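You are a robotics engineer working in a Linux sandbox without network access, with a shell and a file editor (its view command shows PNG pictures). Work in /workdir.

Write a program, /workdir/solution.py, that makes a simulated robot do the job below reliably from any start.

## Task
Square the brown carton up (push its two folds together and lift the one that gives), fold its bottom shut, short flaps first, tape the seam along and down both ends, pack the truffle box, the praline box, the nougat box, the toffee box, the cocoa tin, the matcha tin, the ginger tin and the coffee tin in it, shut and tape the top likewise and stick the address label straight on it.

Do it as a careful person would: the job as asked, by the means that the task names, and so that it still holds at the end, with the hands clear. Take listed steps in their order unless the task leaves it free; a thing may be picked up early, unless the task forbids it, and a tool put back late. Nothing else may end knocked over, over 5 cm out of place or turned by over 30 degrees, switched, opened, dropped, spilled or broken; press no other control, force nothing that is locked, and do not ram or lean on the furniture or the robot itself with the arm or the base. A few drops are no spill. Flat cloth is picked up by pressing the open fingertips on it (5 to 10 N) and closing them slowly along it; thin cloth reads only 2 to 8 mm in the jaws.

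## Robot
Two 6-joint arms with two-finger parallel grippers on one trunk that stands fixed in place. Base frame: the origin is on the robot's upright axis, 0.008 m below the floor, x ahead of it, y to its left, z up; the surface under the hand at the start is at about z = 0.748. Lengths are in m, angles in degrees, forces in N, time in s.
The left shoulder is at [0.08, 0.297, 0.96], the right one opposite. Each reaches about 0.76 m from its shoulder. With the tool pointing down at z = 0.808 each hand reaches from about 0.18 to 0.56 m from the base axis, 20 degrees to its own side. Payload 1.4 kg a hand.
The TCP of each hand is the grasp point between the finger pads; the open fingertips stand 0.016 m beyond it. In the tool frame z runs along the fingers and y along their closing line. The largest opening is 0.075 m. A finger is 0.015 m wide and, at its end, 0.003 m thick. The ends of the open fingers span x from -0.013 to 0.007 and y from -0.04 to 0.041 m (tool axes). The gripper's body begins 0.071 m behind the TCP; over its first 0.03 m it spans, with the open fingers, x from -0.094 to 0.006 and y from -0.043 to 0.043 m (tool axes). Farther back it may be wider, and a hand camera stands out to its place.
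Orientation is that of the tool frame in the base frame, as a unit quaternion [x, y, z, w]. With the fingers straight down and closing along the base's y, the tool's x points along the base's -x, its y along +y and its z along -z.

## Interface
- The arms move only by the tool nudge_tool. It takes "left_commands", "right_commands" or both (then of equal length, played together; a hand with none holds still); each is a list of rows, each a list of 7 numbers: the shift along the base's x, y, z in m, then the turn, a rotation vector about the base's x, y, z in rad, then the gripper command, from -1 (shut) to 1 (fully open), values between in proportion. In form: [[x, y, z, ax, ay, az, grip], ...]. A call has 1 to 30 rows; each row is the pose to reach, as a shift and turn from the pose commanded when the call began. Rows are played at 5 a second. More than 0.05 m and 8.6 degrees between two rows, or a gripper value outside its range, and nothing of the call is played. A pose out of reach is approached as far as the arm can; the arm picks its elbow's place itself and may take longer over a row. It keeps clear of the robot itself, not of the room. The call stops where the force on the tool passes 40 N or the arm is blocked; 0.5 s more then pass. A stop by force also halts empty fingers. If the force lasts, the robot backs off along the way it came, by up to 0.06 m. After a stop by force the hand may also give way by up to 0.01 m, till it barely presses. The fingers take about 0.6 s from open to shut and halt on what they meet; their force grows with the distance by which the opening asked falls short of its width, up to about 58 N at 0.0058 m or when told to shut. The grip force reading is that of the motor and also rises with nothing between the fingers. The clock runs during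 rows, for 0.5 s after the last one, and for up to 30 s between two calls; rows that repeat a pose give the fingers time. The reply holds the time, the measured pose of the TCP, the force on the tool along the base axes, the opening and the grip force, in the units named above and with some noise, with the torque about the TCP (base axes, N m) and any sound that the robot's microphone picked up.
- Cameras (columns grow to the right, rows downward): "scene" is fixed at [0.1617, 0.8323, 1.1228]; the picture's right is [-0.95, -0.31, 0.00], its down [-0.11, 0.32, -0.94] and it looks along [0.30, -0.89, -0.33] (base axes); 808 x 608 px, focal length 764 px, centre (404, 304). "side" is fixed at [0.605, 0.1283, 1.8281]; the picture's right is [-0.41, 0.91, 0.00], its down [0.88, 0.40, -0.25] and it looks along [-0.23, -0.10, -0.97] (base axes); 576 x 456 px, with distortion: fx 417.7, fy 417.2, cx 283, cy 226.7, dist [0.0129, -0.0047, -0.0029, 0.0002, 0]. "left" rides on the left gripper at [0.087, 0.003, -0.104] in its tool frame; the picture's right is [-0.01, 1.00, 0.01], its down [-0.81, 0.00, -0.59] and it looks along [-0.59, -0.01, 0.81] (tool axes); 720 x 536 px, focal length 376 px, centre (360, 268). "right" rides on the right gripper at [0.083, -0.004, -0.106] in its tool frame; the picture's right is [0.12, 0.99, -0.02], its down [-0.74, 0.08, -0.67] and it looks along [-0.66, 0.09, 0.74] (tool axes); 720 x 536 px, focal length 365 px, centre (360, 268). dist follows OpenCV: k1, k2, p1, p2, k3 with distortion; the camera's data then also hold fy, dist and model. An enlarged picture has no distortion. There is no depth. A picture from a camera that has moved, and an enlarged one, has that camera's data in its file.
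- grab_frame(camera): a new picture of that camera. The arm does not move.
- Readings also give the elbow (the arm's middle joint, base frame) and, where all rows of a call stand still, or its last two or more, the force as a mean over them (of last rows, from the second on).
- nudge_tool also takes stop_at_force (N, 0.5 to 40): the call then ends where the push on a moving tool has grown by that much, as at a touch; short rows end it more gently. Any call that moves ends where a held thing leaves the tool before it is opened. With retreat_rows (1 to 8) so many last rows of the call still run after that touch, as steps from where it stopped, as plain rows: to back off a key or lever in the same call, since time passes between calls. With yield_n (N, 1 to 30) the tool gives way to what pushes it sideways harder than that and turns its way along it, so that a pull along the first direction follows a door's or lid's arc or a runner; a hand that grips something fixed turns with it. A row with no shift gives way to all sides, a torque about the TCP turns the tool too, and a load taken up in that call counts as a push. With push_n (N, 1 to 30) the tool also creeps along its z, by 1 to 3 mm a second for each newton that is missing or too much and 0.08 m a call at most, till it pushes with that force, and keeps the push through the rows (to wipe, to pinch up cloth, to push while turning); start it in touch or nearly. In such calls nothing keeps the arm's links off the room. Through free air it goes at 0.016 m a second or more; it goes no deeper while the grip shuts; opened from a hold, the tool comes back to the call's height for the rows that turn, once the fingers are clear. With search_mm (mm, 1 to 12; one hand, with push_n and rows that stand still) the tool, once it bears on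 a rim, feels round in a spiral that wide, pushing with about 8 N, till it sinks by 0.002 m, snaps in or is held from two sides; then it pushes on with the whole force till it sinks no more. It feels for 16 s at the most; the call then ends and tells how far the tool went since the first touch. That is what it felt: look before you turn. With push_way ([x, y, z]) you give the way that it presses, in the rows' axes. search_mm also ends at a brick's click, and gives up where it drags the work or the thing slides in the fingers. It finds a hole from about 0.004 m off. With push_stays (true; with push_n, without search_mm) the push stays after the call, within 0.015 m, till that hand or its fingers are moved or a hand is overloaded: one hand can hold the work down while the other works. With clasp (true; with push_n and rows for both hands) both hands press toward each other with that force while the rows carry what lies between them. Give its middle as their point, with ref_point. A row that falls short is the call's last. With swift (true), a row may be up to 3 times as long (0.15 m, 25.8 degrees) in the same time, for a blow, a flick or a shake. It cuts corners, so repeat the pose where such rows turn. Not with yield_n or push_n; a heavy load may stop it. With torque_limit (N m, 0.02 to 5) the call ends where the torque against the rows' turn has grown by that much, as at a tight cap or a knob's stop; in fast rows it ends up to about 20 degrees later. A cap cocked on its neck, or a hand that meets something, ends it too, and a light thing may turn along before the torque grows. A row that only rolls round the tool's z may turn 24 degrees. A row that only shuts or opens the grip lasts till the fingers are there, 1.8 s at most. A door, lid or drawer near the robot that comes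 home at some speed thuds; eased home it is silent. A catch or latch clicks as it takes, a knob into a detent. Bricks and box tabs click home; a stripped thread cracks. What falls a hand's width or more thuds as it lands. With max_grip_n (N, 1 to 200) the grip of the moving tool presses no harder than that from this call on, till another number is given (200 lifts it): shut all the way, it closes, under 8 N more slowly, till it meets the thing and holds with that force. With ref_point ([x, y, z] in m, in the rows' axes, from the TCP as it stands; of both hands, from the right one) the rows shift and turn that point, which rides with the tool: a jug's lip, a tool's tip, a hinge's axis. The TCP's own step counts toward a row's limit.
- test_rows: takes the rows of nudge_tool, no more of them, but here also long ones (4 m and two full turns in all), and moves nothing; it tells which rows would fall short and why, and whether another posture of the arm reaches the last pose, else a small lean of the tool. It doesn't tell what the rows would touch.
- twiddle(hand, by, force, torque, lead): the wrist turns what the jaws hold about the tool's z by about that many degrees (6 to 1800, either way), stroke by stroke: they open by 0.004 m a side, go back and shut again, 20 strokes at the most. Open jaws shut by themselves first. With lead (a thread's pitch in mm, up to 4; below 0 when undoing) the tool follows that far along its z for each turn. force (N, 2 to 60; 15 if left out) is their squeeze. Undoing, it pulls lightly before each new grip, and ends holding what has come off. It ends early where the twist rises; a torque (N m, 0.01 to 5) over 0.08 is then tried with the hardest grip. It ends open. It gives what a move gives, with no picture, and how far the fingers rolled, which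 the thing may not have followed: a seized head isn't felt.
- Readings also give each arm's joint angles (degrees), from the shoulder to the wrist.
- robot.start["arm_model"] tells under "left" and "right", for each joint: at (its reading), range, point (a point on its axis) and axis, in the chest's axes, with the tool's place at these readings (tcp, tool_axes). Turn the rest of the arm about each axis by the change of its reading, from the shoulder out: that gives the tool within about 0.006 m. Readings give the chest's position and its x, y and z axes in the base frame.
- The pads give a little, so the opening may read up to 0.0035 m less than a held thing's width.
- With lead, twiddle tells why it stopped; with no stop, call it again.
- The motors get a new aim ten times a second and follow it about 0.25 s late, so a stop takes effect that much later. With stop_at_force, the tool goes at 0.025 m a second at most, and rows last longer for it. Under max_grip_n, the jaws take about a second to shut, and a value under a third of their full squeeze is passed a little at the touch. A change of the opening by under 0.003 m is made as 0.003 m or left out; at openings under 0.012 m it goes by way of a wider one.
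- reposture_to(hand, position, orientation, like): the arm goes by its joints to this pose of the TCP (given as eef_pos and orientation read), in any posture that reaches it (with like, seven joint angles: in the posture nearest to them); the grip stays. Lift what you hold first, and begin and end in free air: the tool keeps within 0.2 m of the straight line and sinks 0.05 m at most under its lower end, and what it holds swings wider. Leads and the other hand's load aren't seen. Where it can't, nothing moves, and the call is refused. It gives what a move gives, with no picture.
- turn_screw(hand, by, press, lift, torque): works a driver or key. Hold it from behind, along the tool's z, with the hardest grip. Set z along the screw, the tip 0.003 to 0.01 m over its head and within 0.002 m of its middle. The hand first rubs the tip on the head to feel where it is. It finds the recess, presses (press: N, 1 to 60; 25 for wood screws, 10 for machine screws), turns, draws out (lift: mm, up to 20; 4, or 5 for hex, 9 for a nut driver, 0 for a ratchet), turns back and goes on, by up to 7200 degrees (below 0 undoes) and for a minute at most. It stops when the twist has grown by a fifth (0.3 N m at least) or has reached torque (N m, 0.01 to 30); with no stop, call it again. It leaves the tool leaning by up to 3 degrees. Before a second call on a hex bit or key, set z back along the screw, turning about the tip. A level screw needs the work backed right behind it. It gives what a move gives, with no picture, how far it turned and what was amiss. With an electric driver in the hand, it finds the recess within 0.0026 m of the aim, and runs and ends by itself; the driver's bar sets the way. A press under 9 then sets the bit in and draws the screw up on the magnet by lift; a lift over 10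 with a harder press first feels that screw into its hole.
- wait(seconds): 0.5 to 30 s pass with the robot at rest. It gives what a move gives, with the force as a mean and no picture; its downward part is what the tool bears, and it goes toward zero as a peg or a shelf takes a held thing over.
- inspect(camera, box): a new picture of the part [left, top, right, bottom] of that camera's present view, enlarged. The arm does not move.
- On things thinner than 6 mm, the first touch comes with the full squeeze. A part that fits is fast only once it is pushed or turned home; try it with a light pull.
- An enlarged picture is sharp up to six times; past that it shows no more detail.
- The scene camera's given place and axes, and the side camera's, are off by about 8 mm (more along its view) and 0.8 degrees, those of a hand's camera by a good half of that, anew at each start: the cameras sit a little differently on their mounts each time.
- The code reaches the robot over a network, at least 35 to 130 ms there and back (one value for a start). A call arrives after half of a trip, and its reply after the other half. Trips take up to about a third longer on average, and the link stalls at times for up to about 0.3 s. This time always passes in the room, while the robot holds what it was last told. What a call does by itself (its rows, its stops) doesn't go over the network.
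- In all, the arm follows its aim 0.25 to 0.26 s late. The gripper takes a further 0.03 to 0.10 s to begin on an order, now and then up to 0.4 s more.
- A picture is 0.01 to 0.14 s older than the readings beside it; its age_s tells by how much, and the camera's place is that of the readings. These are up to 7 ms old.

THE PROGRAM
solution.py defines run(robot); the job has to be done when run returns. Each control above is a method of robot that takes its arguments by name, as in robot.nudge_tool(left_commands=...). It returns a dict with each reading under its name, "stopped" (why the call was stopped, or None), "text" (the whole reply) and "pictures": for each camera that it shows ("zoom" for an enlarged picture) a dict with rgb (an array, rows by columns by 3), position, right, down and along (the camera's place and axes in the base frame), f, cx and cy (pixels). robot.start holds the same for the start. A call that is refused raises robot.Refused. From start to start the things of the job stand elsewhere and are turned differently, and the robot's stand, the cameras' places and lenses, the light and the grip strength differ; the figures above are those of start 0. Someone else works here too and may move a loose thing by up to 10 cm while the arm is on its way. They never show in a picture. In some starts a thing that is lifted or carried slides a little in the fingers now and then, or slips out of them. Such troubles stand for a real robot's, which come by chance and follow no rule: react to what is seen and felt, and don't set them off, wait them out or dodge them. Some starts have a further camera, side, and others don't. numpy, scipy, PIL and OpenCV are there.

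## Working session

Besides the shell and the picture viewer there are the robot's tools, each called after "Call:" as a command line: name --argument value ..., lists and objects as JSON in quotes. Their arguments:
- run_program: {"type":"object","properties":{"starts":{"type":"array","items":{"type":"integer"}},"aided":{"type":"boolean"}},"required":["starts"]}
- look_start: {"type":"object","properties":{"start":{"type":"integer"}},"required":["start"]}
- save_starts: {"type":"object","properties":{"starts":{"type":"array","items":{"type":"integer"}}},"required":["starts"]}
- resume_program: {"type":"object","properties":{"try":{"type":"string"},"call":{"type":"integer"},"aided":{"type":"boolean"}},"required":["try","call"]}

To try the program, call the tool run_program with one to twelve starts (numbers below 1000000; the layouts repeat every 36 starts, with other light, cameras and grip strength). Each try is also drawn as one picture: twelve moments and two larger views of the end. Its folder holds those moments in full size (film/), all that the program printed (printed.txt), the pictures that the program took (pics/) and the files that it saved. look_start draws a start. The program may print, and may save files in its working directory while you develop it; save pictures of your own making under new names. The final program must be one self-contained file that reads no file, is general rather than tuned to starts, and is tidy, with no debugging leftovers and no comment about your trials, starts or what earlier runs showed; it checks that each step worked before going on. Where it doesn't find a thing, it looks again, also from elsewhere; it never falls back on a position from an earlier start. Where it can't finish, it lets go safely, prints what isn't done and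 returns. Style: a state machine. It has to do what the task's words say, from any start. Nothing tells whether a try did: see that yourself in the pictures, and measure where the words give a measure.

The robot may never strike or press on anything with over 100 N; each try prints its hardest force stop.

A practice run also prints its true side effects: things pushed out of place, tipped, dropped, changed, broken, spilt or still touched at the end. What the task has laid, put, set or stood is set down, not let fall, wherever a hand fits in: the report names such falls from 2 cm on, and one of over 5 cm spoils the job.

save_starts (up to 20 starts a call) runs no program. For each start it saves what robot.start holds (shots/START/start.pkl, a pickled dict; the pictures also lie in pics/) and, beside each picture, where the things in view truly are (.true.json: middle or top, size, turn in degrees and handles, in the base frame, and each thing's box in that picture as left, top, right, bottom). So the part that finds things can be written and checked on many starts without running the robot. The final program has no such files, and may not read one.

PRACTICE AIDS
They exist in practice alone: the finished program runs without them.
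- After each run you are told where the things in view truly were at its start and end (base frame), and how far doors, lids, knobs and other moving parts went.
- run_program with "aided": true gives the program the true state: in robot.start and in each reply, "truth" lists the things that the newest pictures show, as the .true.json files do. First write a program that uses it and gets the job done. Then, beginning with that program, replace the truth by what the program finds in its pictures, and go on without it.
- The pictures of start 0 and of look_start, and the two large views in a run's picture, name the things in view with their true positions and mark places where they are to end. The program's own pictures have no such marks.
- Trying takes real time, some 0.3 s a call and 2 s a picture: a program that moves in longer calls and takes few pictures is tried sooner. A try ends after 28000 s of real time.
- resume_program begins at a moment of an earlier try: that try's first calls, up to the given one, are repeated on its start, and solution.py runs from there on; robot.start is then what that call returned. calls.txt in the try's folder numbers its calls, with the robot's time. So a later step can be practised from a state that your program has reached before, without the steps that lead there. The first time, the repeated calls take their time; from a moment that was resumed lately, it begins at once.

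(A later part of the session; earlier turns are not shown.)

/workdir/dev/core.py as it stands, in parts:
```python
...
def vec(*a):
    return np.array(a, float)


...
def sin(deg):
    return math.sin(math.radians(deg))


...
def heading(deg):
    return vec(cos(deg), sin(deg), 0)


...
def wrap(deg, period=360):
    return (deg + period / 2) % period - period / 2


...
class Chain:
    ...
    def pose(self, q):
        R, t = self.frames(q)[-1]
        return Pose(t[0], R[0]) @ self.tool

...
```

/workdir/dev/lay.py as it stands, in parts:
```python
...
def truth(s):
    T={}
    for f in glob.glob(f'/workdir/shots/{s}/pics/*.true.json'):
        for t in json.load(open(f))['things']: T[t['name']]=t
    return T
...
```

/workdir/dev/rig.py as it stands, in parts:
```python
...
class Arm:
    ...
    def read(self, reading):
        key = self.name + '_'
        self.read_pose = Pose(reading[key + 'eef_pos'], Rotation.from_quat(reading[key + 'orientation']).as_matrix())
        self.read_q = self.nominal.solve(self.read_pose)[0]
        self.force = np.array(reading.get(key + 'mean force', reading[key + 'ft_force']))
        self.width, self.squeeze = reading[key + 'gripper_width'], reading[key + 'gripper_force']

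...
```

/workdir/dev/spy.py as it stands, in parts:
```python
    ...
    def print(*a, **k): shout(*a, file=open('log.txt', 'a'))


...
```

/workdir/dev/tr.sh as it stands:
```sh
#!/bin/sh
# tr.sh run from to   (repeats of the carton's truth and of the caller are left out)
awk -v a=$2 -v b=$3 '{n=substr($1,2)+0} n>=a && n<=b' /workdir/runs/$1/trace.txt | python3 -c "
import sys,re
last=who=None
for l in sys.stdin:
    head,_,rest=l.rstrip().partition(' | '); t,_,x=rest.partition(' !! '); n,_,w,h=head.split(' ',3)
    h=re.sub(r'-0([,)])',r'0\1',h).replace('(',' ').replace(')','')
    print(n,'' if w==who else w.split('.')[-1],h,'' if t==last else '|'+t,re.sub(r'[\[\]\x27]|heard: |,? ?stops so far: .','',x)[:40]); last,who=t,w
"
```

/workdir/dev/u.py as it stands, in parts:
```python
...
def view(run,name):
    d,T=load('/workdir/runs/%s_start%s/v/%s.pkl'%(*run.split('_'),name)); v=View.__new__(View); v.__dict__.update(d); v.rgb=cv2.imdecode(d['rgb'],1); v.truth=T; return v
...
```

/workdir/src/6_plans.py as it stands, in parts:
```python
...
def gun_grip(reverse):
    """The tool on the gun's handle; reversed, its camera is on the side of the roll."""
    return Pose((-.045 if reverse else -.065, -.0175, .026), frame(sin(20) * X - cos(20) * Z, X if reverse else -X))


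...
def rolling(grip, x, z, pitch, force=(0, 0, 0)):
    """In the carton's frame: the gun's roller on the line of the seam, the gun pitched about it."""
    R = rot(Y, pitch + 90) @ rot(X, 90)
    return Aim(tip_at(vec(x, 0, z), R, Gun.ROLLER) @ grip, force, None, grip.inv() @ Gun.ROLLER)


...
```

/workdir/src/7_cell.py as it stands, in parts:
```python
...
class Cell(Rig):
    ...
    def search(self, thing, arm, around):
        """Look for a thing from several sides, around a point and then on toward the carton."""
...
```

View /tmp/g.png

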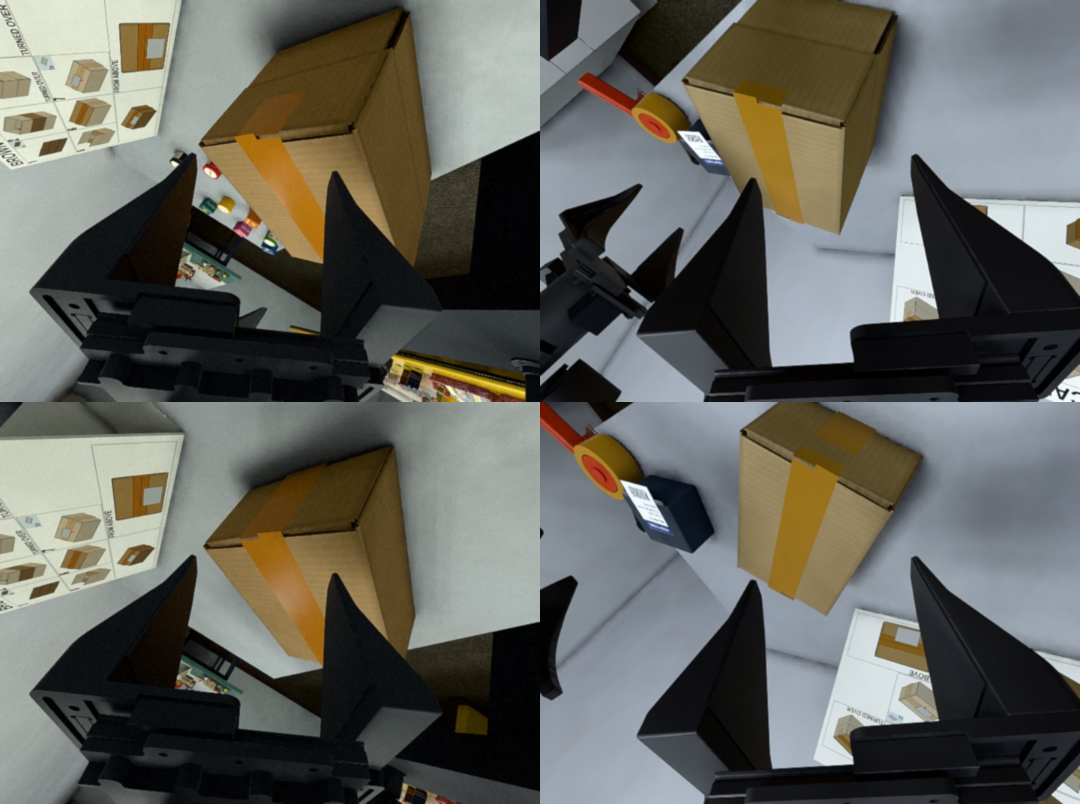

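```bash
cd /workdir && cat src/8_moving.py; grep -n "class Gun" -A32 src/4_things.py; grep -n "def gun_grip" -B6 -A40 src/6_plans.py
```

```text
# ---------------------------------------------------------------- moving things about

def gap_to(points, radii, blocks):
    return min((block.distance(points) - radii).min() for block in blocks)


def zone_of(*parts, wider=0.):
    """Balls (x, y, z, radius) for the room that cartons and steps take."""
    return np.vstack([np.column_stack([part.swept[0][0], part.swept[1] - .02]) if isinstance(part, Step)
                      else np.pad(part.points(), ((0, 0), (0, 1)), constant_values=.008 + wider) for part in parts])


def between(a, b, share, lift=0.):
    """The carton part of the way from one rest to another, with its lowest edge so high over the table."""
    yaw, roll = a.pose.yaw + wrap(b.pose.yaw - a.pose.yaw) * share, 90 * (a.lying + (int(b.lying) - a.lying) * share)
    carton = a.changed(tip_at(a.middle + (b.middle - a.middle) * share, rot(Z, yaw) @ rot(X, roll), vec(0, 0, -WALL / 2)))
    return a.changed(carton.pose + Z * (a.foot[2] + lift - carton.foot[2]))


class Mover(Cell):
    """Takes, carries and puts down the goods, the gun and the carton."""

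    def __init__(self, robot):
        super().__init__(robot)
        self.gun_home, self.gun_turned, self.roller = None, False, None
        self.places, self.reserved, self.blocked = [], NOWHERE, Counter()

    def grid(self, xs, ys, step=.02):
        points = np.array([(x, y, self.table.z) for x in np.arange(*xs, step) for y in np.arange(*ys, step)])
        return points[self.table.inside(points) > 0]

    def surroundings(self):
        """What the carton and the hands have to keep clear of; the goods can be put aside."""
        return self.fixed() + (self.gun.blocks() if self.gun_turned and not self.right.held else [])

    def room_for(self, carton):
        points = carton.points()
        return min((self.table.inside(points).min() + .035) / .04, gap_to(points, 0, self.surroundings()[1:] + ROBOT) / .025, 1)

    def in_the_way(self, zone):
        return [thing for thing in self.loose() if gap_to(zone[:, :3], zone[:, 3], thing.blocks()) < .008]

    def by_distance(self, things):
        return sorted(things, key=lambda thing: norm(thing.pose.p - self.left.chain.base))

    def make_room(self, zone):
        """Put aside whatever stands in a zone. Tells whether there was any."""
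        things = self.in_the_way(zone)
        for thing in self.by_distance(things):
            if thing is self.gun:
                self.turn_gun(zone)
            else:
                self.shift_good(thing, zone)
        return bool(things)

    def grasp(self, thing, step, opening, force):
        arm = step.arm
        self.approach(step, opening=opening)
        slip = self.confirm(thing, arm)
        above, there = (aim.within(slip) for aim in step.aims)
        self.go({arm: [above, there]}, speed=.07, hold=1)
        self.settle(arm, tolerance=.002, tries=3)
        check(norm(arm.lag()) < .007, f'the hand does not get down to the {thing.name}')
        self.jaws(arm, 0, hold=5, max_grip_n=force)
        check(thing.WIDTHS[0] < arm.width < thing.WIDTHS[1], f'the {thing.name} is not in the jaws')
        arm.held, arm.grip = thing, thing.pose.inv() @ there.pose

    def lift(self, arm):
        self.back_off({arm: Z * .04 - arm.aim.pose.R[:, 2] * .015}, .06)
        check(arm.width > arm.held.WIDTHS[0], f'the {arm.held.name} slipped from the jaws')

    def lower(self, step):
        """Bring what a hand holds down along a step, until it rests. A gun that has sagged in the jaws touches early."""
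        arm = step.arm
        self.go({arm: [*step.aims[1:-1], step.aims[-1] + Z * .007]}, speed=.08, hold=1)
        if arm.lag()[2] > -.011:
            self.settle(arm, tries=2)
        elif arm.held is not self.gun:
            self.go({arm: step.aims[-2::-1]})
            raise Trouble(f'something lies where the {arm.held.name} is to go')
        self.go({arm: step.aims[-1].exerting(-Z * (arm.held.WEIGHT + .8))}, speed=.03, hold=1)

    def release(self, arm, opening):
        thing, pose = arm.held, arm.pose @ arm.grip.inv()
        thing.pose, arm.held = flat((*pose.p[:2], self.table.z), pose.yaw), None
        self.go({arm: arm.aim.exerting(opening=opening)}, hold=3)

    def put_down(self, step, opening):
        self.approach(step)
        self.lower(step)
        self.release(step.arm, opening)
        self.back_off({step.arm: Z * .07})

    # the goods

    def picking(self, good, tilt, short=0., askew=False, least=0.):
        return picking_plan(good.square, tilt, short, askew).best(self.left, good.pose, self.blocks(good), None, least)

    def take_good(self, good, step):
        askew = good.square and abs(wrap(bearing(step.aims[1].pose.R[:, 1]) - good.pose.yaw, 90)) > 5
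        self.grasp(good, step, Arm.FULL if askew else .064, 10)

    def drag_good(self, good):
        arm, top = self.left, good.pose.p + Z * (2 * Good.ON_SIDE.p[2] if good.lying else Good.HEIGHT)
        step = dragging_plan().best(arm, flat(top, bearing(top - arm.chain.base)), self.blocks(good))
        check(step.merit > 0, f'the hand cannot get at the {good.name}')
        self.approach(step, opening=0)
        slip = self.confirm(good, arm) @ top - top
        slip = max((slip, slip / 2, slip * 0), key=lambda slip: min(arm.reach(step.aims[1].pose + slip), 1))
        above, on, near = (aim + slip for aim in step.aims)
        self.go({arm: [above, on]}, speed=.04, hold=2)
        self.go({arm: [near, near.exerting() + Z * .03]}, speed=.03, hold=1)
        self.relocate(good, arm, good.pose + (near.pose.p - on.pose.p) * .7)

    def shift_good(self, good, zone=NOWHERE):
        """Put a good where it is handy and out of the way, upright if that can be. One too far to grip is drawn nearer."""
        arm = self.left
        step = righting_plan().best(arm, good.pose, self.blocks(good), None, .2) if good.lying else Step()
        if step.merit > 0:
            self.take_good(good, step)
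            arm.grip, good.lying = Good.ON_SIDE.inv() @ arm.grip, False
        else:
            grip = pick_best([(1 - tilt / 100 - short * 15, (tilt, short, not good.lying)) for tilt in (0, 15, 30, 40, 46) for short in {0, .006 * (tilt < 40)}],
                             lambda grip, least: self.picking(good, *grip, max(least, .15)).merit)
            if not grip:
                return self.drag_good(good)
            self.take_good(good, self.picking(good, *grip))
        self.lift(arm)
        self.set_good_aside(zone)

    def set_good_aside(self, zone=NOWHERE):
        arm, blocks, spots = self.left, self.blocks(), self.grid((.2, .66), (-.1, .75), .015)
        off = np.abs(np.linalg.norm((spots - arm.chain.base)[:, :2], axis=1) - .35)
        free = np.min([block.distance(spots + Z * .02) for block in blocks[1:] + ROBOT], 0)
        worth = np.min([(free - .036) / .03, (self.table.inside(spots) - .035) / .02, (self.clearance(zone)(spots) - .044) / .02], 0)
        worth = np.clip(worth, 0, 1) * np.maximum(1 - (off / .14) ** 2, .25 - off)
        worth *= np.clip((self.clearance(self.reserved)(spots) - .03) / .025, .4, 1)
        plan = Plan([(arm.held.lying * abs(yaw - 180) / 30, [Aim(flat(Z * z, yaw) @ arm.grip) for z in (.05, 0)])
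                     for yaw in range(0, 360, 15)], .064)
        spot = pick_best([(w, flat(spot, bearing(spot - arm.chain.base))) for w, spot in zip(worth, spots) if w > 0],
                         lambda spot, least: plan.best(arm, spot, blocks, None, least).merit)
        check(spot, f'there is no room to put the {arm.held.name} aside')
        self.put_down(plan.best(arm, spot, blocks), min(arm.width + .018, Arm.FULL))

    def clearance(self, zone):
        """A function that tells how far points on the table are from the low part of a zone."""
        free, origin = np.ones(CELLS.shape[:2], np.uint8), CELLS[0, 0, :2]
        for x, y, _, radius in (zone[zone[:, 2] - zone[:, 3] < self.table.z + .08] - (*origin, 0, 0)) / CELL:
            cv2.circle(free, (round(y), round(x)), round(radius), 0, -1)
        far = cv2.distanceTransform(free, cv2.DIST_L2, 5) * CELL
        return lambda points: far[tuple(np.moveaxis(np.clip((points[..., :2] - origin) / CELL + .5, 0, vec(*far.shape) - 1).astype(int), -1, 0))]

    # the tape gun

    def gun_step(self, pose, reverse, cartons=()):
        return gun_plan(reverse).best(self.right, pose, self.blocks(self.gun) + [block for carton in cartons for block in carton.blocks()])

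    def take_gun(self, reverse):
        step = self.gun_step(self.gun.pose, reverse)
        check(step.merit > 0, 'the hand cannot get at the tape gun')
        self.grasp(self.gun, step, .045, 200)
        self.gun_home, self.roller = self.gun_home or self.gun.pose, self.see_roller() if reverse else None
        self.lift(self.right)

    def see_roller(self):
        """Where in the tool's frame the roller of the gripped gun is seen to be."""
        arm, view = self.right, self.look(self.right)
        hand = arm.pose
        fit = max((Fit(lambda x: self.gun.solids(hand @ twist(x) @ arm.grip.inv()), (0, 0, 0, 0, sag, 0), (.003, .001, .003, .01, .12, .01),
                       [view], (40, 28, 18, 12, 8, 5, 4, 3)) for sag in (0, -.1, .1)), key=lambda fit: fit.share)
        return twist(fit.x) @ arm.grip.inv() @ Gun.ROLLER

    def nudge_gun(self):
        """Push the gun ahead until the hand has room at its handle."""
        arm, gun = self.right, self.gun
        far = next((far for far in (.02, .03, .04, .05, .06, .08) if self.gun_step(gun.pose @ Pose(X * (far - .008)), False).merit > .3), None)
        step = nudging_plan(far).best(arm, gun.pose, self.blocks(gun)) if far else Step()
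        check(step.merit > 0, 'the hand cannot get at the tape gun')
        self.approach(step, opening=0)
        slip = self.confirm(gun, arm)
        self.gun_home = self.gun_home or gun.pose
        _, behind, ahead = (aim.within(slip) for aim in step.aims)
        self.go({arm: [behind, ahead.exerting(gun.pose.R[:, 0] * 2)]}, speed=.04, hold=1)
        self.settle(arm, tolerance=.004, tries=1)
        self.back_off({arm: Z * .06 - gun.pose.R[:, 0] * .02})
        self.relocate(gun, arm, gun.pose @ Pose(X * far))

    def gun_spot(self, zone, grips):
        """A free place for the gun in which the hand reaches it with these grips."""
        blocks, gun, choices = self.blocks(self.gun)[1:] + ROBOT, self.gun, []
        handles, needed, wanted = self.grid((.16, .6), (-.8, .1), .015), self.clearance(zone), self.clearance(self.reserved)
        for yaw in range(-180, 180, 8):
            R = rot(Z, yaw)
            places = handles - R @ vec(-.03, 0, 0)
            reach = np.min([self.right.chain.solve_all(places + R @ grip.p + Z * z, np.tile(R @ grip.R, (len(places), 1, 1)))[1]
                            for grip in map(gun_grip, grips) for z in (0, .06)], 0)
            places, reach = places[reach > 4], reach[reach > 4]
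            centres = places[:, None] + gun.BALLS[:, :3] @ R.T
            free = np.min([(block.distance(centres) - gun.BALLS[:, 3]).min(1) for block in blocks], 0)
            worth = np.min([np.minimum(reach / 16, 1), (free - .004) / .02, (self.table.inside(centres[:, :15]).min(1) - .01) / .03,
                            ((needed(centres) - gun.BALLS[:, 3]).min(1) - .012) / .025], 0)
            worth *= np.clip((wanted(centres) - gun.BALLS[:, 3]).min(1) / .025, .3, 1)
            worth *= 1 - np.linalg.norm(places - gun.pose.p, axis=1) * .4 - (places[:, 1] + .8) * .4
            choices += [(w, Pose(place, R)) for w, place in zip(worth, places) if w > 0]
        return pick_best(choices, lambda pose, _: min(self.gun_step(pose, reverse, self.places).merit for reverse in grips))

    def turn_gun(self, zone=NOWHERE):
        """Lay the gun where it can be taken either way round, or at least out of the way."""
        turned = self.gun_spot(zone, (False, True))
        spot = turned or self.gun_spot(zone, (False,))
        check(spot, 'there is no room to lay the tape gun')
        ahead, reverse = (self.gun_step(self.gun.pose, reverse).merit > .1 for reverse in (False, True))
        reverse = bool(reverse and turned and not ahead)
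        if not ahead and not reverse:
            self.nudge_gun()
        self.take_gun(reverse)
        self.lay_gun(spot)
        self.gun_turned = bool(turned)

    def home_for_gun(self, carton):
        """The gun's own place, or one close by that the hand has more room at, and its merit with the carton here."""
        blocks, column = self.fixed() + carton.blocks(), [Block(flat(carton.foot, carton.pose.yaw), (LONG / 2, SHORT / 2, 1))]

        def merit(pose, least=0.):
            balls = self.gun.balls(pose)
            room = min(gap_to(balls[:, :3], balls[:, 3], column) / .04, gap_to(balls[:, :3], balls[:, 3], blocks[1:]) / .01)
            return min(room, gun_plan(False).best(self.right, pose, blocks, None, least).merit) if room > least else 0

        pose = pick_best([(1 - norm((x, y)) * 20 - abs(turn) / 50, self.gun_home @ flat((x, y, 0), turn)) for x, y, turn in product(
            (-.01, 0, .01, .02, .03), (-.01, 0, .01), (-16, -8, 0, 8, 16))], merit, .6)
        return pose, merit(pose) if pose else 0

    def lay_gun(self, pose):
        arm = self.right
        self.put_down(Step(1, arm, [Aim(pose @ arm.grip + Z * z) for z in (.045, 0)], arm.hand()), .045)

    # the carton

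    def carrying(self, carton, goal, least=0.):
        """The best pinch of a flap by which the carton gets to a goal, and the carton on that way."""
        leads = (20, 20, 20, 20, 16, 10, 0) if carton.lying else (0,) * 5
        shares = np.linspace(0, 1, len(leads))
        stages = [between(carton, goal, share, .008 * carton.lying * (0 < share < 1)) for share in shares]
        blocks, frames = self.surroundings(), [stage.pose for stage in stages[:1] + stages]
        room = min(min(gap_to(stage.points(), 0, blocks[1:] + ROBOT) for stage in stages[1:]) / .015, 1)
        if room <= least:
            return Step(), stages
        step = finest(pinch_plan(side, round(carton.corner), leads).best(arm, frames, blocks, None, least)
                      for arm in self.arms for side in (('back',) if carton.lying else SIDES + ENDS * carton.closed)
                      if abs(carton.folds[side]) < 25)
        step.merit = min(step.merit, room)
        return step, stages

    def goal_toward(self, carton, target):
        """Where to stand the carton next: at the target if one carry gets it there, else as near as can be."""
        choices = [(1 - abs(wrap(yaw - carton.pose.yaw)) / 900, (target.foot, yaw)) for yaw in (target.pose.yaw, target.pose.yaw + 180)]
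        choices += [(.45 - norm(foot - target.foot) - abs(wrap(yaw - target.pose.yaw, 180)) / 500, (foot, yaw))
                    for foot in self.grid((.28, .58), (-.2, .2), .04) for yaw in carton.pose.yaw + np.arange(-60, 61, 20)]

        def merit(choice, least):
            goal = carton.placed(*choice)
            room = self.room_for(goal)
            return room if room <= least else min(room, self.carrying(carton, goal, least)[0].merit)

        choice = pick_best(choices, merit, .7)
        return choice and carton.placed(*choice)

    def fit_for_standing(self, carton, target, least=0.):
        """How well a lying carton can be stood up, at best right at the target."""
        goals = ((1, target.foot, target.pose.yaw), (.7, carton.foot + carton.pose.R[:, 2] * .03, carton.pose.yaw))
        return max(worth * self.carrying(carton, carton.placed(foot, yaw), least)[0].merit for worth, foot, yaw in goals)

    def sliding(self, start, goal, least=0.):
        frames = [flat(carton.foot, carton.pose.yaw) for carton in (between(start, goal, share) for share in (0, 0, 0, 0, .25, .5, .75, 1))]
        blocks = self.table.blocks(.011) + self.surroundings()[1:]
        shape = round(start.corner), start.lying, start.closed, *(round(fold / 45) * 45 for fold in start.folds.values())
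        return [sliding_plan(arm.side, *shape).best(arm, frames, blocks, None, least) for arm in self.arms]

    def sliding_goal(self, start, fitness, scope=1):
        """The nearest place that is fit, to which both hands can slide the carton."""
        def merit(choice, least):
            goal = start.placed(*choice, start.lying)
            value = self.room_for(goal)
            if value > least:
                value = min(value, fitness(goal, least))
            return min(value, *(step.merit * 1.5 for step in self.sliding(start, goal, least / 1.5))) if value > least else value

        choice = pick_best([(1 - (norm(foot - start.foot) * 2 + abs(turn) / 150) / scope, (foot, start.pose.yaw + turn))
                            for foot in self.grid((.34, .56), (-.16, .2), .03 * scope) for turn in range(-30 * scope, 16, 15)], merit, .6)
        check(choice, 'there is no room to slide the carton to')
        return start.placed(*choice, start.lying)

    def next_rest(self, carton, target, care=1.):
        """Where the carton goes next on its way to a target, and the steps and stages of that move."""
        if carton.lying and self.fit_for_standing(carton, target) < .4 * care:
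            goal = self.sliding_goal(carton, lambda goal, least: self.fit_for_standing(goal, target, least / .75) * .75)
            return goal, self.sliding(carton, goal), [between(carton, goal, share) for share in (.3, .6, 1)]
        goal = self.goal_toward(carton, target)
        check(goal, 'the hands cannot carry the carton from where it is')
        step, stages = self.carrying(carton, goal)
        return goal, [step], stages[1:]

    def slide(self, goal):
        """Take the carton between both hands and slide it over the table."""
        steps = self.sliding(self.carton, goal)
        check(min(step.merit for step in steps) > 0, 'the hands cannot slide the carton')
        self.make_room(zone_of(*steps, goal, between(self.carton, goal, .5)))
        self.approach(*steps, opening=0)
        self.confirm_carton()
        self.carton, self.likely = goal, [self.carton]
        self.go({step.arm: step.aims[1:4] for step in steps}, speed=.04, hold=1)
        self.go({step.arm: step.aims[4:] for step in steps}, speed=.05, spin=15, hold=1)
        self.back_off({arm: -goal.pose.R[:, 0] * arm.side * .025 + Z * .01 for arm in self.arms})

    def pinch(self, *steps):
        self.approach(*steps, opening=.045)
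        self.confirm_carton()
        self.go({step.arm: step.aims[1] for step in steps}, speed=.06, hold=1)
        self.settle(*(step.arm for step in steps), tolerance=.003)
        for step in steps:
            self.jaws(step.arm, 0, hold=4, max_grip_n=200)
            check(step.arm.width < .008, 'the flap is not in the jaws')

    def unpinch(self, *arms):
        self.go({arm: arm.aim.exerting(opening=.035) for arm in arms}, hold=3)
        self.back_off({arm: Z * .03 - arm.aim.pose.R[:, 2] * .03 for arm in arms}, .06)

    def carry_toward(self, target, care):
        """Take the carton by a flap and stand it at the target, or else bring it nearer to that."""
        goal, steps, stages = self.next_rest(self.carton, target, care)
        if goal.lying:
            return self.slide(goal)
        step, = steps
        self.make_room(zone_of(step, *stages))
        self.pinch(step)
        self.carton, self.likely = goal.facing(target.pose.yaw), [self.carton]
        stopped = self.go({step.arm: step.aims[2:]}, speed=.07, spin=20, hold=2)
        self.settle(step.arm, tolerance=.004, tries=1)
        self.unpinch(step.arm)
        check(not stopped, f'the carton was not carried all the way: {stopped}')
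124:class Gun(Thing):
125-    """The tape gun, lying on its side: x runs from the handle to the nose."""
126-    YAWS, WIDTHS = range(-180, 180, 5), (.012, .03)
127-    ROLLER, ROLLER_RADIUS, BALANCE, WEIGHT = vec(.1422, -.052, .03), .0115, vec(.015, 0, .029), 4.4
128-    HANDLE, ROLL, HUB = oblong(-.153, -.024, -.0272, -.0078), disc(.036, .0095, .0537, 28), disc(.036, .0095, .0373, 24)
129-    BALLS = np.array([(*p, .029, .028) for p in disc(.038, .009, .028, 8)]
130-                     + [(.1422, -.052, z, .0115) for z in (.012, .029, .044)]
131-                     + [(x, y, z, r) for x, y, r in ((.122, -.036, .012), (.1, -.04, .014)) for z in (.014, .041)]
132-                     + [(x, -.0175, .027, .014) for x in np.linspace(-.141, -.03, 6)])
133-
134-    def probes(self, votes_at):
135-        red, amber, handle = votes_at(RED, .052), votes_at(AMBER, .045), votes_at(RED, .03)
136-        return [(red, filled(disc(.036, .0095, .03)), .5), (amber, disc(.036, .0095, .047), .5),
137-                (handle, line((-.145, -.0175), (-.03, -.0175)), .7)]
138-
139-    def solids(self, pose):
140-        return [Solid(pose, self.ROLL, .003, .052, AMBER), Solid(pose, self.HUB, .052, .0525, RED),
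141-                Solid(pose, self.HANDLE, .0125, .043, RED), Solid(pose, oblong(.08, .154, -.064, -.02), 0, .056)]
142-
143-    def blocks(self):
144-        return [Block(self.pose @ flat((.036, .0095, .027), yaw), (.05, .029, .027)) for yaw in (0, 60, 120)] + [
145-            Block(self.pose @ Pose((.118, -.04, .027)), (.036, .024, .027)),
146-            Block(self.pose @ Pose((-.085, -.0175, .022)), (.069, .011, .022))]
147-
148-
149-class Feeder(Thing):
150-    """The label feeder. Its frame lies under the middle of the label, x away from the label's free end."""
151-    YAWS, HEIGHT = range(-180, 180, 5), .075
152-
153-    def probes(self, votes_at):
154-        white, navy = votes_at(WHITE, self.HEIGHT), votes_at(NAVY, self.HEIGHT - .005)
155-        rim = [line((0, .047), (.075, .047)), line((.075, .047), (.075, -.047)), line((.075, -.047), (0, -.047))]
156-        return [(white, filled(oblong(-.045, .025, -.028, .028)), .6), (white, border(oblong(-.06, .04, -.042, .042)), -.4),
231-def dab_plan(*points):
232-    """In the carton's frame: the shut fingertips come down on one of these points of its top."""
233-    return Plan(((.7 * (1 + R[2, 2]) + abs(R[2, 0]) * .2, [touch(vec(*p, BOARD), R, -Z)]) for p in points for R in attitudes(15, 60)),
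234-                0, Carton(folds=SHUT).blocks())
235-
236-
237:def gun_grip(reverse):
238-    """The tool on the gun's handle; reversed, its camera is on the side of the roll."""
239-    return Pose((-.045 if reverse else -.065, -.0175, .026), frame(sin(20) * X - cos(20) * Z, X if reverse else -X))
240-
241-
242-@cache
243-def gun_plan(reverse):
244-    return Plan([(0, [Aim(gun_grip(reverse) + Z * .06), Aim(gun_grip(reverse))])], .045)
245-
246-
247-@cache
248-def nudging_plan(far):
249-    """In the gun's frame: the fingertips come down behind the roll and push it ahead."""
250-    return Plan((1 + R[2, 2] + abs(R[0, 0]) / 4, [touch(vec(x, .016, z), R, X) for x, z in ((-.035, .08), (-.035, .03), (far - .018, .03))])
251-                for R in attitudes(15, 30) if R[0, 2] > .1 and abs(R[0, 0]) < .5)
252-
253-
254-def rolling(grip, x, z, pitch, force=(0, 0, 0)):
255-    """In the carton's frame: the gun's roller on the line of the seam, the gun pitched about it."""
256-    R = rot(Y, pitch + 90) @ rot(X, 90)
257-    return Aim(tip_at(vec(x, 0, z), R, Gun.ROLLER) @ grip, force, None, grip.inv() @ Gun.ROLLER)
258-
259-
260-AT_WALL, ON_TOP, TAB = LONG / 2 + BOARD + Gun.ROLLER_RADIUS, BOARD + Gun.ROLLER_RADIUS, .058
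261-TAPING = ((AT_WALL + .03, -.053, 10), (AT_WALL, -.053, 10), (AT_WALL, .01, 10), (.06, ON_TOP, 0), (0, ON_TOP, -10),
262-          (-.05, ON_TOP, -25), (-.1, ON_TOP, -52), (-AT_WALL, .005, -55), (-AT_WALL, -.06, -55), (-AT_WALL - .03, -.06, -34))
263-
264-
265-@cache
266-def taping_plan(first=0):
267-    grip = gun_grip(True)
268-    return Plan([(0, [rolling(grip, *k) for k in TAPING[first:]])], .02, load=Gun('').balls(grip.inv()))
269-
270-
271-PIVOT = vec(0, -.0575, -.0225)
272-
273-
274-@cache
275-def pivot_plan(side):
276-    """The frame lies amid the two fingertips that hold the carton by its end walls."""
277-    wall = -X * side * (LONG / 2 + BOARD)
```

```bash
cd /workdir && cat >> dev/u.py <<'E'
def gun_offsets(pat):
    import re
    for f in sorted(glob.glob('/workdir/runs/%s/log.txt'%pat)):
        run=f.split('/')[-2].replace('_start','_'); txt=open(f).read(); last=None
        for m in re.finditer(r'#(\d+) slip (\S+)',txt):
            try: T=view(run,m[1]+'r').truth
            except Exception: continue
            g=T['red tape gun']
            if g['centre'][2]<.85: last=m[2]; continue
            a,b=vec(*T['brown carton']['centre']),vec(*T['brown carton back wall']['centre']); yaw=-45+wrap(T['brown carton']['yaw']+45,180)
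            lat=(vec(*g['centre'])-(a+b)/2)@heading(yaw+90); d=math.sin(math.radians(10))*math.tan(math.radians(wrap(g['yaw']-yaw,180)))
            res=re.search(r'bare \d|tape: [\w ]*',txt[m.end():])
            yield run,int(m[1]),last,m[2],lat*1e3,math.degrees(d),(lat-.1422*d)*1e3,res and res[0]
E
dev/q <<'E'
from u import *
print(view('101_38','268r').truth['red tape gun'])
print(rolling(gun_grip(True),0,0,10).pose.R@gun_grip(True).R.T)
for pat in ('09[0-3]*','10*'):
  for r in gun_offsets(pat): print('%s %d %s %s mid %.0f tilt %.1f roller %.0f %s'%r)
E
```

```text
{'name': 'red tape gun', 'centre': [0.644, -0.288, 0.992], 'size': [0.307, 0.125, 0.058], 'yaw': 116.0, 'tilt': 94, 'foot_top_z': [0.829, 1.156], 'handles': [[0.639, -0.293, 1.087]], 'n': 268}
[[-0.174  0.985  0.   ]
 [-0.     0.    -1.   ]
 [-0.985 -0.174  0.   ]]
093_36 319 None 5.4 mid 4 tilt 1.0 roller 1 bare 0
093_38 261 None 1.9 mid -3 tilt -1.6 roller 0 bare 0
093_39 288 None 3.9 mid 3 tilt -0.2 roller 3 bare 0
093_39 794 None 2.2 mid 1 tilt -0.7 roller 3 bare 0
093_41 282 None 0.8 mid -3 tilt -0.9 roller -0 bare 0
093_45 305 None 11.9 mid -3 tilt -0.5 roller -2 tape: the right hand does not reach 
093_45 349 None 13.8 mid -7 tilt -0.5 roller -6 tape: the right hand does not reach 
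093_45 390 None 15.2 mid -7 tilt -0.3 roller -6 tape: the right hand does not reach 
093_45 455 None 11.5 mid -4 tilt -0.5 roller -3 bare 0
093_45 988 None 18.9 mid -6 tilt -0.5 roller -5 tape: the tape gun slid in the jaws
093_45 1015 None 15.5 mid -9 tilt -0.5 roller -7 tape: the tape gun slid in the jaws
093_45 1046 None 15.0 mid -9 tilt -0.7 roller -7 tape: the tape gun slid in the jaws
093_46 288 None 3.1 mid 5 tilt -3.4 roller 13 bare 0
093_46 819 None 8.3 mid -5 tilt -0.5 roller -4 bare 0
093_47 319 None 3.3 mid -8 tilt -0.7 roller -6 bare 0
093_50 311 None 4.4 mid 0 tilt 0.5 roller -1 bare 0
093_50 890 None 6.9 mid -4 tilt 0.9 roller -6 tape: the carton has shifted
093_50 940 None 6.9 mid -2 tilt 0.9 roller -4 tape: the carton has shifted
093_50 994 None 5.2 mid 5 tilt -0.9 roller 7 tape: the carton has shifted
093_50 1046 None 8.3 mid 0 tilt 0.9 roller -2 tape: the carton has shifted
093_50 1112 None 9.4 mid -0 tilt 0.5 roller -2 tape: the roller left its course
093_51 314 None 3.2 mid -5 tilt -0.7 roller -3 bare 0
100_36 319 (-1,-0,2) (-1,0,4) mid 3 tilt 0.5 roller 2 None
100_37 290 (1,-0,0) (2,-1,5) mid -7 tilt -1.4 roller -3 None
100_38 258 (1,0,8) (1,1,8) mid -6 tilt -1.9 roller -1 None
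100_39 285 (1,-0,3) (1,-1,-6) mid 1 tilt -3.2 roller 9 None
100_40 327 (1,-1,-0) (1,-1,1) mid -3 tilt -0.7 roller -1 None
100_41 288 (0,1,0) (1,-1,-7) mid 1 tilt -4.2 roller 11 None
100_45 303 (0,1,11) (0,0,11) mid -3 tilt -0.3 roller -2 None
100_47 251 (1,0,1) (1,-0,3) mid 2 tilt -1.0 roller 5 None
100_50 308 (-1,0,2) (0,0,7) mid 2 tilt 0.9 roller -1 None
100_51 302 (0,0,5) (1,-0,7) mid -0 tilt -0.3 roller 1 None
101_38 268 (2,0,2) (2,0,-8) mid -4 tilt -4.2 roller 6 bare 2
101_38 335 (2,0,0) (6,0,-12) mid -5 tilt -4.0 roller 5 tape: the tape gun slid in the jaws
101_38 367 (2,0,1) (2,0,-2) mid -7 tilt -1.8 roller -2 bare 0
101_38 894 (2,0,-0) (2,1,-2) mid -4 tilt -1.4 roller -1 tape: the roller left its course
101_38 960 (2,0,-1) (3,0,4) mid -8 tilt -1.6 roller -4 bare 0
```

```bash
cd /workdir && dev/tr.sh 101_start38 894 928 | cut -c1-150; grep "^#919" runs/101_start38/trace.txt | cut -c150-500;  dev/tr.sh 101_start38 984 998 | cut -c1-150; grep places runs/101_start38/log.txt
```

```text
#895 travel l 453,-57,188 e 3,4,0 F -3,4,-1 w75 |T(497,-112,52) y-48 t90 c88 f95/96/45/47? 
#896 settle l 450,-61,185 e 0,0,-2 F -2,2,-1 w75  
#899 shut_flaps l 440,-53,103 e -5,0,-4 F -1,0,14 w52 |T(497,-112,52) y-48 t90 c88 f95/96/90/90? 
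#902 float_roller r 590,-217,46 e 1,-1,0 F 4,0,-4 w22 l 440,-53,103 e -5,0,-4 F 0,-1,13 w52  
#903 press_roller r 578,-205,46 e -8,7,0 F 7,-5,-4 w22 l 440,-54,103 e -5,-1,-4 F -3,2,15 w52   rip
#904  r 577,-205,59 e -8,7,-4 F 3,-3,-6 w22 l 440,-54,103 e -5,-1,-4 F -2,3,14 w52   snap, rip
#905  r 579,-204,77 e -7,8,-2 F 2,-3,-5 w22 l 440,-54,103 e -5,-1,-4 F -2,2,14 w52   rip
#906  r 579,-204,94 e -7,8,-2 F 3,-3,-6 w22 l 440,-54,103 e -5,-1,-4 F -2,2,15 w52   rip
#907 float_roller r 570,-194,125 e 2,-2,2 F 2,-2,-3 w22 l 440,-53,103 e -5,0,-4 F 1,-1,15 w52  
#908 press_roller r 565,-197,116 e -3,-4,-3 F 6,0,4 w22 l 440,-53,103 e -5,0,-4 F 1,-1,14 w52   rip
#909  r 544,-163,116 e 5,-3,-4 F 2,0,2 w22 l 440,-53,103 e -5,0,-4 F 0,-1,14 w52   rip
#910 back_off l 444,-55,129 e -1,-1,-8 F 6,-5,0 w51  
#911 travel l 526,-47,130 e 2,2,0 F -2,0,1 w0  
#912 settle l 526,-47,131 e 2,1,0 F 2,-1,-1 w0  
#913  l 523,-48,129 e -1,0,-2 F -2,0,1 w0  
#914 dab l 513,-40,99 e -4,6,-9 F -1,1,18 w0  
#915 press_roller r 497,-116,115 e -2,-1,-4 F 2,0,2 w22 l 513,-40,99 e -4,6,-9 F -2,1,18 w0   rip
#916  r 464,-78,115 e -2,0,-5 F 5,1,2 w22 l 513,-40,99 e -4,6,-9 F -2,1,18 w0   rip, rip
#917  r 442,-56,114 e -4,-1,-5 F 2,2,1 w22 l 513,-40,99 e -4,6,-9 F -3,0,17 w0   rip
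#918  r 432,-42,114 e -1,-2,-6 F -1,-2,1 w22 l 513,-40,99 e -4,6,-9 F -2,0,18 w0  
#919 float_roller r 367,68,254 e 0,0,0 F 0,-2,-4 w22 l 520,-43,106 e 0,0,0 F -1,0,18 w0  out of reach right hand out of reach, ap
#922  r 414,-3,101 e 4,11,6 F 2,-3,-4 w22 l 521,-46,113 e 2,-3,7 F 1,0,1 w0  
#924  r 405,-17,85 e -5,-2,-9 F 0,2,-4 w22  
#925  r 407,-16,93 e -3,-2,-1 F 0,1,-5 w22  
#926  r 410,-13,96 e 0,1,1 F 0,-1,-5 w22  
#927 press_roller r 423,-75,116 e 10,-57,21 F 1,1,-3 w22 l 519,-44,113 e -1,-1,7 F 4,-1,1 w0 |T(515,-126,52) y-44 t90 c88 f95/96/90/90?  rip
#928 draw_back l 515,-48,120 e -4,-4,8 F 2,-1,0 w20 r 358,57,232 e 1,-2,0 F 0,0,-5 w22 |T(516,-126,52) y-44 t90 c88 f95/96/90/90? 
95/96/90/90? !! out of reach ['right hand out of reach, approached as far as the arm can: row 1 (row 1: the arm would meet the other arm; short by 0.006 m and 1.0 degrees)']
#984 press_roller r 513,-126,115 e -3,-1,-4 F 2,0,2 w22 l 523,-49,98 e -6,4,-10 F -1,1,18 w0 |T(516,-125,52) y-44 t90 c88 f95/96/90/90?  rip, rip
#985  r 480,-91,114 e 0,-2,-5 F 1,1,2 w22 l 523,-49,98 e -6,4,-10 F -2,0,18 w0   rip
#986  r 452,-68,113 e -7,1,-6 F 0,-1,1 w22 l 523,-49,98 e -6,4,-10 F -2,1,17 w0   rip
#987  r 443,-55,113 e -1,1,-6 F 0,-1,2 w22 l 523,-49,98 e -6,4,-10 F -1,1,18 w0   rip
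#988 float_roller r 423,-29,118 e 4,2,2 F 0,-1,-4 w22 l 523,-50,98 e -6,4,-10 F -2,1,18 w0  
#989  r 420,-27,116 e 1,4,0 F 1,1,-4 w22  
#990  r 418,-31,114 e -1,0,-2 F 0,1,-5 w22  
#991  r 418,-30,97 e -1,1,2 F 0,-1,-1 w22 l 523,-50,98 e -6,4,-10 F -2,1,18 w0  
#992  r 419,-31,95 e 0,0,0 F 0,0,-4 w22  
#993 press_roller r 421,-40,94 e -2,-6,0 F -6,4,-4 w22 l 521,-49,96 e -8,5,-12 F 2,0,17 w0   rip
#994  r 424,-35,80 e 2,-1,1 F -4,4,-4 w22 l 521,-49,96 e -8,5,-12 F 1,-1,18 w0   rip
#995  r 424,-35,63 e 1,-1,0 F -4,4,-3 w22 l 521,-49,96 e -8,5,-12 F 2,-1,18 w0   rip
#996  r 424,-35,47 e 1,0,0 F -4,4,-3 w22 l 521,-49,96 e -8,5,-12 F 1,-1,18 w0   snap, rip
#997 press_roller r 425,-34,44 e 3,1,-2 F -4,2,-6 w22 l 522,-49,97 e -7,5,-11 F 1,-1,17 w0  
#998  r 425,-36,46 e 2,-1,0 F -3,4,-2 w22 l 521,-49,97 e -8,5,-11 F 1,-1,17 w0  
  places ['(445,-130)-46', '(430,35)-120', '(475,-100)-44']
  places ['(445,-130)-46', '(430,35)-120', '(475,-130)-44']
The tape is missing in places.
The tape is missing in places.
The tape is missing in places.
```

```bash
cd /workdir && cat src/2_rig.py
```

```text
# ---------------------------------------------------------------- moving the arms

class Trouble(Exception):
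    """A step did not work."""


class Aim:
    """A way point: tool pose, the force to exert at a tool point there, and the jaws' opening (None: as before)."""

    def __init__(self, pose, force=(0, 0, 0), opening=None, at=TIP):
        self.pose, self.force, self.opening, self.at = pose, np.array(force, float), opening, at

    def __add__(self, shift):
        return Aim(self.pose + shift, self.force, self.opening, self.at)

    def exerting(self, force=(0, 0, 0), opening=None):
        return Aim(self.pose, force, opening, self.at)

    def within(self, frame):
        return Aim(frame @ self.pose, frame.R @ self.force, self.opening, self.at)

    def toward(self, other, s):
        pose = self.pose.toward(other.pose, s)
        start, end = self.pose @ other.at, other.pose @ other.at
        return Aim(tip_at(start + (end - start) * s, pose.R, other.at), self.force + (other.force - self.force) * s,
                   other.opening, other.at)


class Arm:
    FULL = .075
    MOST = np.radians([5, 5, 5, 14, 14, 8])

    def __init__(self, name, model, reading):
        self.name, self.model, self.chest = name, model, Pose(reading['chest position'])
        self.chain = self.nominal = Chain(model, self.chest)
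        self.side, self.errors = np.sign(self.chain.base[1]), np.zeros(15)
        self.held, self.grip, self.busy, self.adrift = None, None, False, False
        self.read(reading)
        self.opening = self.width
        self.restart()

    def calibrate(self, errors):
        """Take these errors into account: six joint offsets, the base's shift, the camera's shift and turn."""
        q = self.solve(self.aim.pose)[0] + errors[:6] - self.errors[:6]
        self.errors, self.chain = errors, Chain(self.model, self.chest + errors[6:9])
        self.aim = Aim(self.chain.pose(q), self.aim.force, None, self.aim.at)

    def camera(self, read_q, mount, errors=None):
        """Where the hand's camera truly is at these joint readings."""
        errors = self.errors if errors is None else errors
        return self.nominal.pose(read_q + errors[:6]) @ mount @ twist(errors[9:]) + errors[6:9]

    def read(self, reading):
        key = self.name + '_'
        self.read_pose = Pose(reading[key + 'eef_pos'], Rotation.from_quat(reading[key + 'orientation']).as_matrix())
        self.read_q = self.nominal.solve(self.read_pose)[0]
        self.force = np.array(reading.get(key + 'mean force', reading[key + 'ft_force']))
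        self.width, self.squeeze = reading[key + 'gripper_width'], reading[key + 'gripper_force']

    def restart(self):
        """After a stop the arm is told to stay where it is."""
        self.command, self.aim = self.read_pose, Aim(self.pose)
        self.relax()

    def relax(self):
        self.bias, self.shift = np.zeros(6), np.zeros(3)

    @property
    def q(self):
        return self.read_q + self.errors[:6]

    @property
    def pose(self):
        return self.chain.pose(self.q)

    def solve(self, pose):
        return self.chain.solve(pose)

    def reach(self, pose):
        return self.solve(pose)[1]

    def hand(self, opening=None):
        balls = hand_balls(self.width if opening is None else opening)
        return np.vstack([balls, self.held.balls(self.grip.inv())]) if self.held else balls

    def balls(self, Q=None, hand=None):
        """The room that the other arm has to leave to this one."""
        centres, radii = self.chain.balls(self.q if Q is None else Q, self.hand() if hand is None else hand)
        return centres, radii + .02 * (np.arange(len(radii)) < len(self.chain.link) + len(hand_balls(0)))

    def row(self, aim):
        """The command that brings the soft arm, with its offsets, to an aim."""
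        q = self.solve(aim.pose + self.shift)[0]
        forces = [(aim.force, aim.pose @ aim.at)]
        if self.held:
            forces.append((Z * self.held.WEIGHT, aim.pose @ self.grip.inv() @ self.held.BALANCE))
        strain = self.chain.strain(q, forces)
        return self.nominal.pose(np.clip(q + strain + self.bias - self.errors[:6], *(self.chain.limits + (.02, -.02)).T))

    def lag(self):
        """How far the tool's working point is from its aim."""
        return self.aim.pose @ self.aim.at - self.pose @ self.aim.at

    def correct(self):
        """Add to the joints' commands what they fell short by."""
        change = self.solve(self.aim.pose)[0] - self.q
        self.bias = (self.bias + change) / max(np.abs((self.bias + change) / self.MOST).max(), 1)

    def urge(self, shift):
        """Shift the commands from now on, without changing the aims."""
        self.shift = (self.shift + shift) / max(norm(self.shift + shift) / .04, 1)


class Rig:
    """Both arms and the cameras."""

    def __init__(self, robot, model):
        self.robot, self.heard = robot, []
        self.left, self.right = self.arms = [Arm(name, model[name], robot.start) for name in ('left', 'right')]

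    def other(self, arm):
        return self.right if arm is self.left else self.left

    def call(self, name, **arguments):
        try:
            reply = getattr(self.robot, name)(**arguments)
        except self.robot.Refused as refusal:
            raise Trouble(f'{name} was refused: {refusal}')
        self.heard += [line[7:] for line in reply['text'].split('\n') if line.startswith('heard: ')]
        if 'left_eef_pos' in reply:
            for arm in self.arms:
                arm.read(reply)
        return reply

    def play(self, rows, **options):
        """Play rows of aims, equally many for each arm. Returns why it stopped early, or None."""
        lists = {}
        for arm, aims in rows.items():
            lists[arm], opening, least = [], arm.opening, min(arm.reach(arm.pose), 0) - 1
            for aim in aims:
                if arm.reach(aim.pose) < least:
                    raise Trouble(f'the {arm.name} hand does not reach {np.round(aim.pose.p, 3)}')
                opening = opening if aim.opening is None else aim.opening
                lists[arm].append((arm.row(aim), opening, aim))
        steps = [{arm: (arm.command, arm.opening, arm.aim) for arm in lists}]
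        for row in zip(*lists.values()):
            last, row = steps[-1], dict(zip(lists, row))
            n = max(int(max(norm(row[a][0].p - last[a][0].p) / .048, angle(row[a][0].R, last[a][0].R) / 8.3)) for a in row)
            steps += [{a: (last[a][0].toward(row[a][0], (i + 1) / (n + 1)), *row[a][1:]) for a in row} for i in range(n + 1)]
        return self.send(steps[1:], options)

    def send(self, steps, options):
        """Send rows of (command, opening, aim). Card that springs away from open jaws stops a call, but is no reason to end."""
        while steps:
            part, arms = steps[:30], list(steps[0])
            for arm in arms:
                self.anchor(arm)
            commands = {arm.name + '_commands': [
                [*map(float, step[arm][0].p - arm.command.p), *map(float, rotvec(step[arm][0].R @ arm.command.R.T)),
                 float(np.clip(2 * step[arm][1] / Arm.FULL - 1, -1, 1))] for step in part] for arm in arms}
            reply = self.call('nudge_tool', **commands, **options)
            stopped = reply['stopped'] or ('out of reach' if 'out of reach' in reply['text'] else None)
            loss = re.search(r'row (\d+) \((left|right) hand\): the held thing left', stopped or '')
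            part = part[:max(int(loss[1]), 1)] if loss else part
            for arm in arms:
                (arm.command, arm.opening, arm.aim), arm.adrift = part[-1][arm], arm.adrift or bool(stopped)
            if stopped and not (loss and getattr(self, loss[2]).opening > .005):
                for arm in arms:
                    arm.restart()
                return stopped
            steps = steps[len(part):]
        return None

    def anchor(self, arm):
        """After a stop, tell the arm its pose outright, so that the next rows start from a known one."""
        if arm.adrift:
            pose = arm.row(arm.aim)
            with suppress(Trouble):
                reply = self.call('reposture_to', hand=arm.name, position=pose.p.tolist(),
                                  orientation=Rotation.from_matrix(pose.R).as_quat().tolist())
                arm.command, arm.adrift = (arm.read_pose, True) if reply['stopped'] else (pose, False)

    def go(self, ways, speed=.1, spin=30, hold=0, **options):
        """Move along straight lines through way points (poses or aims), the arms in step."""
        ways = {arm: [w if isinstance(w, Aim) else Aim(w) for w in (way if isinstance(way, list) else [way])]
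                for arm, way in ways.items()}
        rows, last = {arm: [] for arm in ways}, {arm: arm.aim for arm in ways}
        for i in range(max(map(len, ways.values()))):
            aims = {arm: way[min(i, len(way) - 1)] for arm, way in ways.items()}
            seconds = max(max(norm(a.pose @ a.at - last[arm].pose @ a.at) / speed, angle(a.pose.R, last[arm].pose.R) / spin,
                              norm(a.force - last[arm].force) / 15) for arm, a in aims.items())
            n = max(1, math.ceil(seconds * 5 - .2))
            for arm, aim in aims.items():
                rows[arm] += [last[arm].toward(aim, (j + 1) / n) for j in range(n)]
            last = aims
        return self.play({arm: row + row[-1:] * hold for arm, row in rows.items()}, **options)

    def jaws(self, arm, opening, hold=2, **options):
        aim = arm.aim
        return self.play({arm: [Aim(aim.pose, aim.force, opening, aim.at)] * (1 + hold)}, **options)

    def settle(self, *arms, tolerance=.0015, tries=4):
        """Make up for friction and load until the tools are where they are aimed."""
        for attempt in range(tries):
            late = [arm for arm in arms if norm(arm.lag()) > tolerance + attempt * .0008]
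            if not late:
                return
            for arm in late:
                arm.correct()
            self.play({arm: [arm.aim] * 2 for arm in late})

    def back_off(self, shifts, speed=.08):
        """Take the force off and shift the hands, toward their bases as far as their reach needs."""
        ways = {}
        for arm, shift in shifts.items():
            inward = unit((arm.chain.base - arm.aim.pose.p) * (1, 1, 0))
            aims = [arm.aim.exerting() + (shift + inward * d) for d in (0, .01, -.01, .02, -.02, .035, .05)]
            ways[arm] = [arm.aim.exerting(), max(aims, key=lambda aim: min(arm.reach(aim.pose), 2))]
        return self.go(ways, speed)

    def space(self, arm, blocks, opening=None, other=True):
        return Space(arm.chain, arm.hand(opening), blocks, self.other(arm).balls() if other else None)

    def travel(self, goals, blocks, opening=None, margin=.02, shunned=()):
        """Bring the hands to poses by a free way: together where that is clear, else one after the other."""
        ends, openings = {}, opening if isinstance(opening, dict) else dict.fromkeys(goals, opening)
        for arm, pose in goals.items():
            ends[arm], reach = arm.solve(pose)
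            if reach < 0:
                raise Trouble(f'the {arm.name} hand does not reach {np.round(pose.p, 3)}')
        rows = None
        if len(goals) == 2:
            spaces = {arm: self.space(arm, blocks, openings.get(arm), False) for arm in goals}
            ways = {arm: spaces[arm].route(arm.q, q, margin, shunned) for arm, q in ends.items()}
            if all(ways.values()):
                rows = {arm: joint_rows(spaces[arm], way) for arm, way in ways.items()}
                n = max(map(len, rows.values()))
                rows = {arm: np.array(r + r[-1:] * (n - len(r))) for arm, r in rows.items()}
                gaps = gap_between(*(arm.balls(r) for arm, r in rows.items()))
                if gaps.min() < min(.03, gaps[0] - .002, gaps[-1] - .002):
                    rows = None
        if rows:
            return self.follow(rows, openings)
        waiting = list(goals)
        while waiting:
            for arm in waiting:
                space = self.space(arm, blocks, openings.get(arm))
                apart = gap_between(arm.balls(ends[arm]), space.other)[0] > (0 if waiting[1:] else -.035)
                way = space.route(arm.q, ends[arm], margin, shunned) if apart else None
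                if way:
                    break
            else:
                raise Trouble(f'no free way for the {arm.name} hand')
            self.follow({arm: joint_rows(space, way)}, openings)
            waiting.remove(arm)

    def follow(self, rows, openings):
        for arm in rows:
            arm.relax()
        pause = 2 * any(openings.get(arm) is not None and openings[arm] < arm.width - .015 for arm in rows)
        stopped = self.play({arm: [Aim(arm.chain.pose(q), opening=openings.get(arm)) for q in [r[0]] * pause + list(r)] for arm, r in rows.items()})
        ends = {arm: arm.chain.pose(r[-1]) for arm, r in rows.items()}
        if stopped and (stopped != 'out of reach' or any(norm(arm.pose.p - end.p) > .015 for arm, end in ends.items())):
            raise Trouble(f'an arm was stopped on its way: {stopped}')
        for arm, end in ends.items():
            arm.aim = Aim(end)


def joint_rows(space, way):
    """Rows along joint way points, slow at the ends, at corners and where there is little room."""
    parts = [np.linspace(a, b, int(np.abs(b - a).max() / .03) + 2)[1:] for a, b in zip(way, way[1:])]
    Q = np.vstack([way[0], *parts])
    poses, pace = [space.chain.pose(q) for q in Q], np.interp(space.gaps(Q), (.01, .03), (.35, 1))
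    lengths = [max(norm(u.p - v.p) / .04, angle(u.R, v.R) / 8, np.abs(a - b).max() / .15) + 1e-6 for u, v, a, b in zip(poses, poses[1:], Q, Q[1:])]
    pace[np.cumsum([0, *map(len, parts)])] = .3
    far = np.cumsum([0, *lengths])
    pace = (pace + .4 * np.abs(far - far[:, None])).min(1)
    times = np.cumsum([0, *(lengths / pace[1:])])
    return list(np.transpose([np.interp(np.linspace(0, times[-1], int(times[-1]) + 2)[1:], times, joint) for joint in Q.T]))
```

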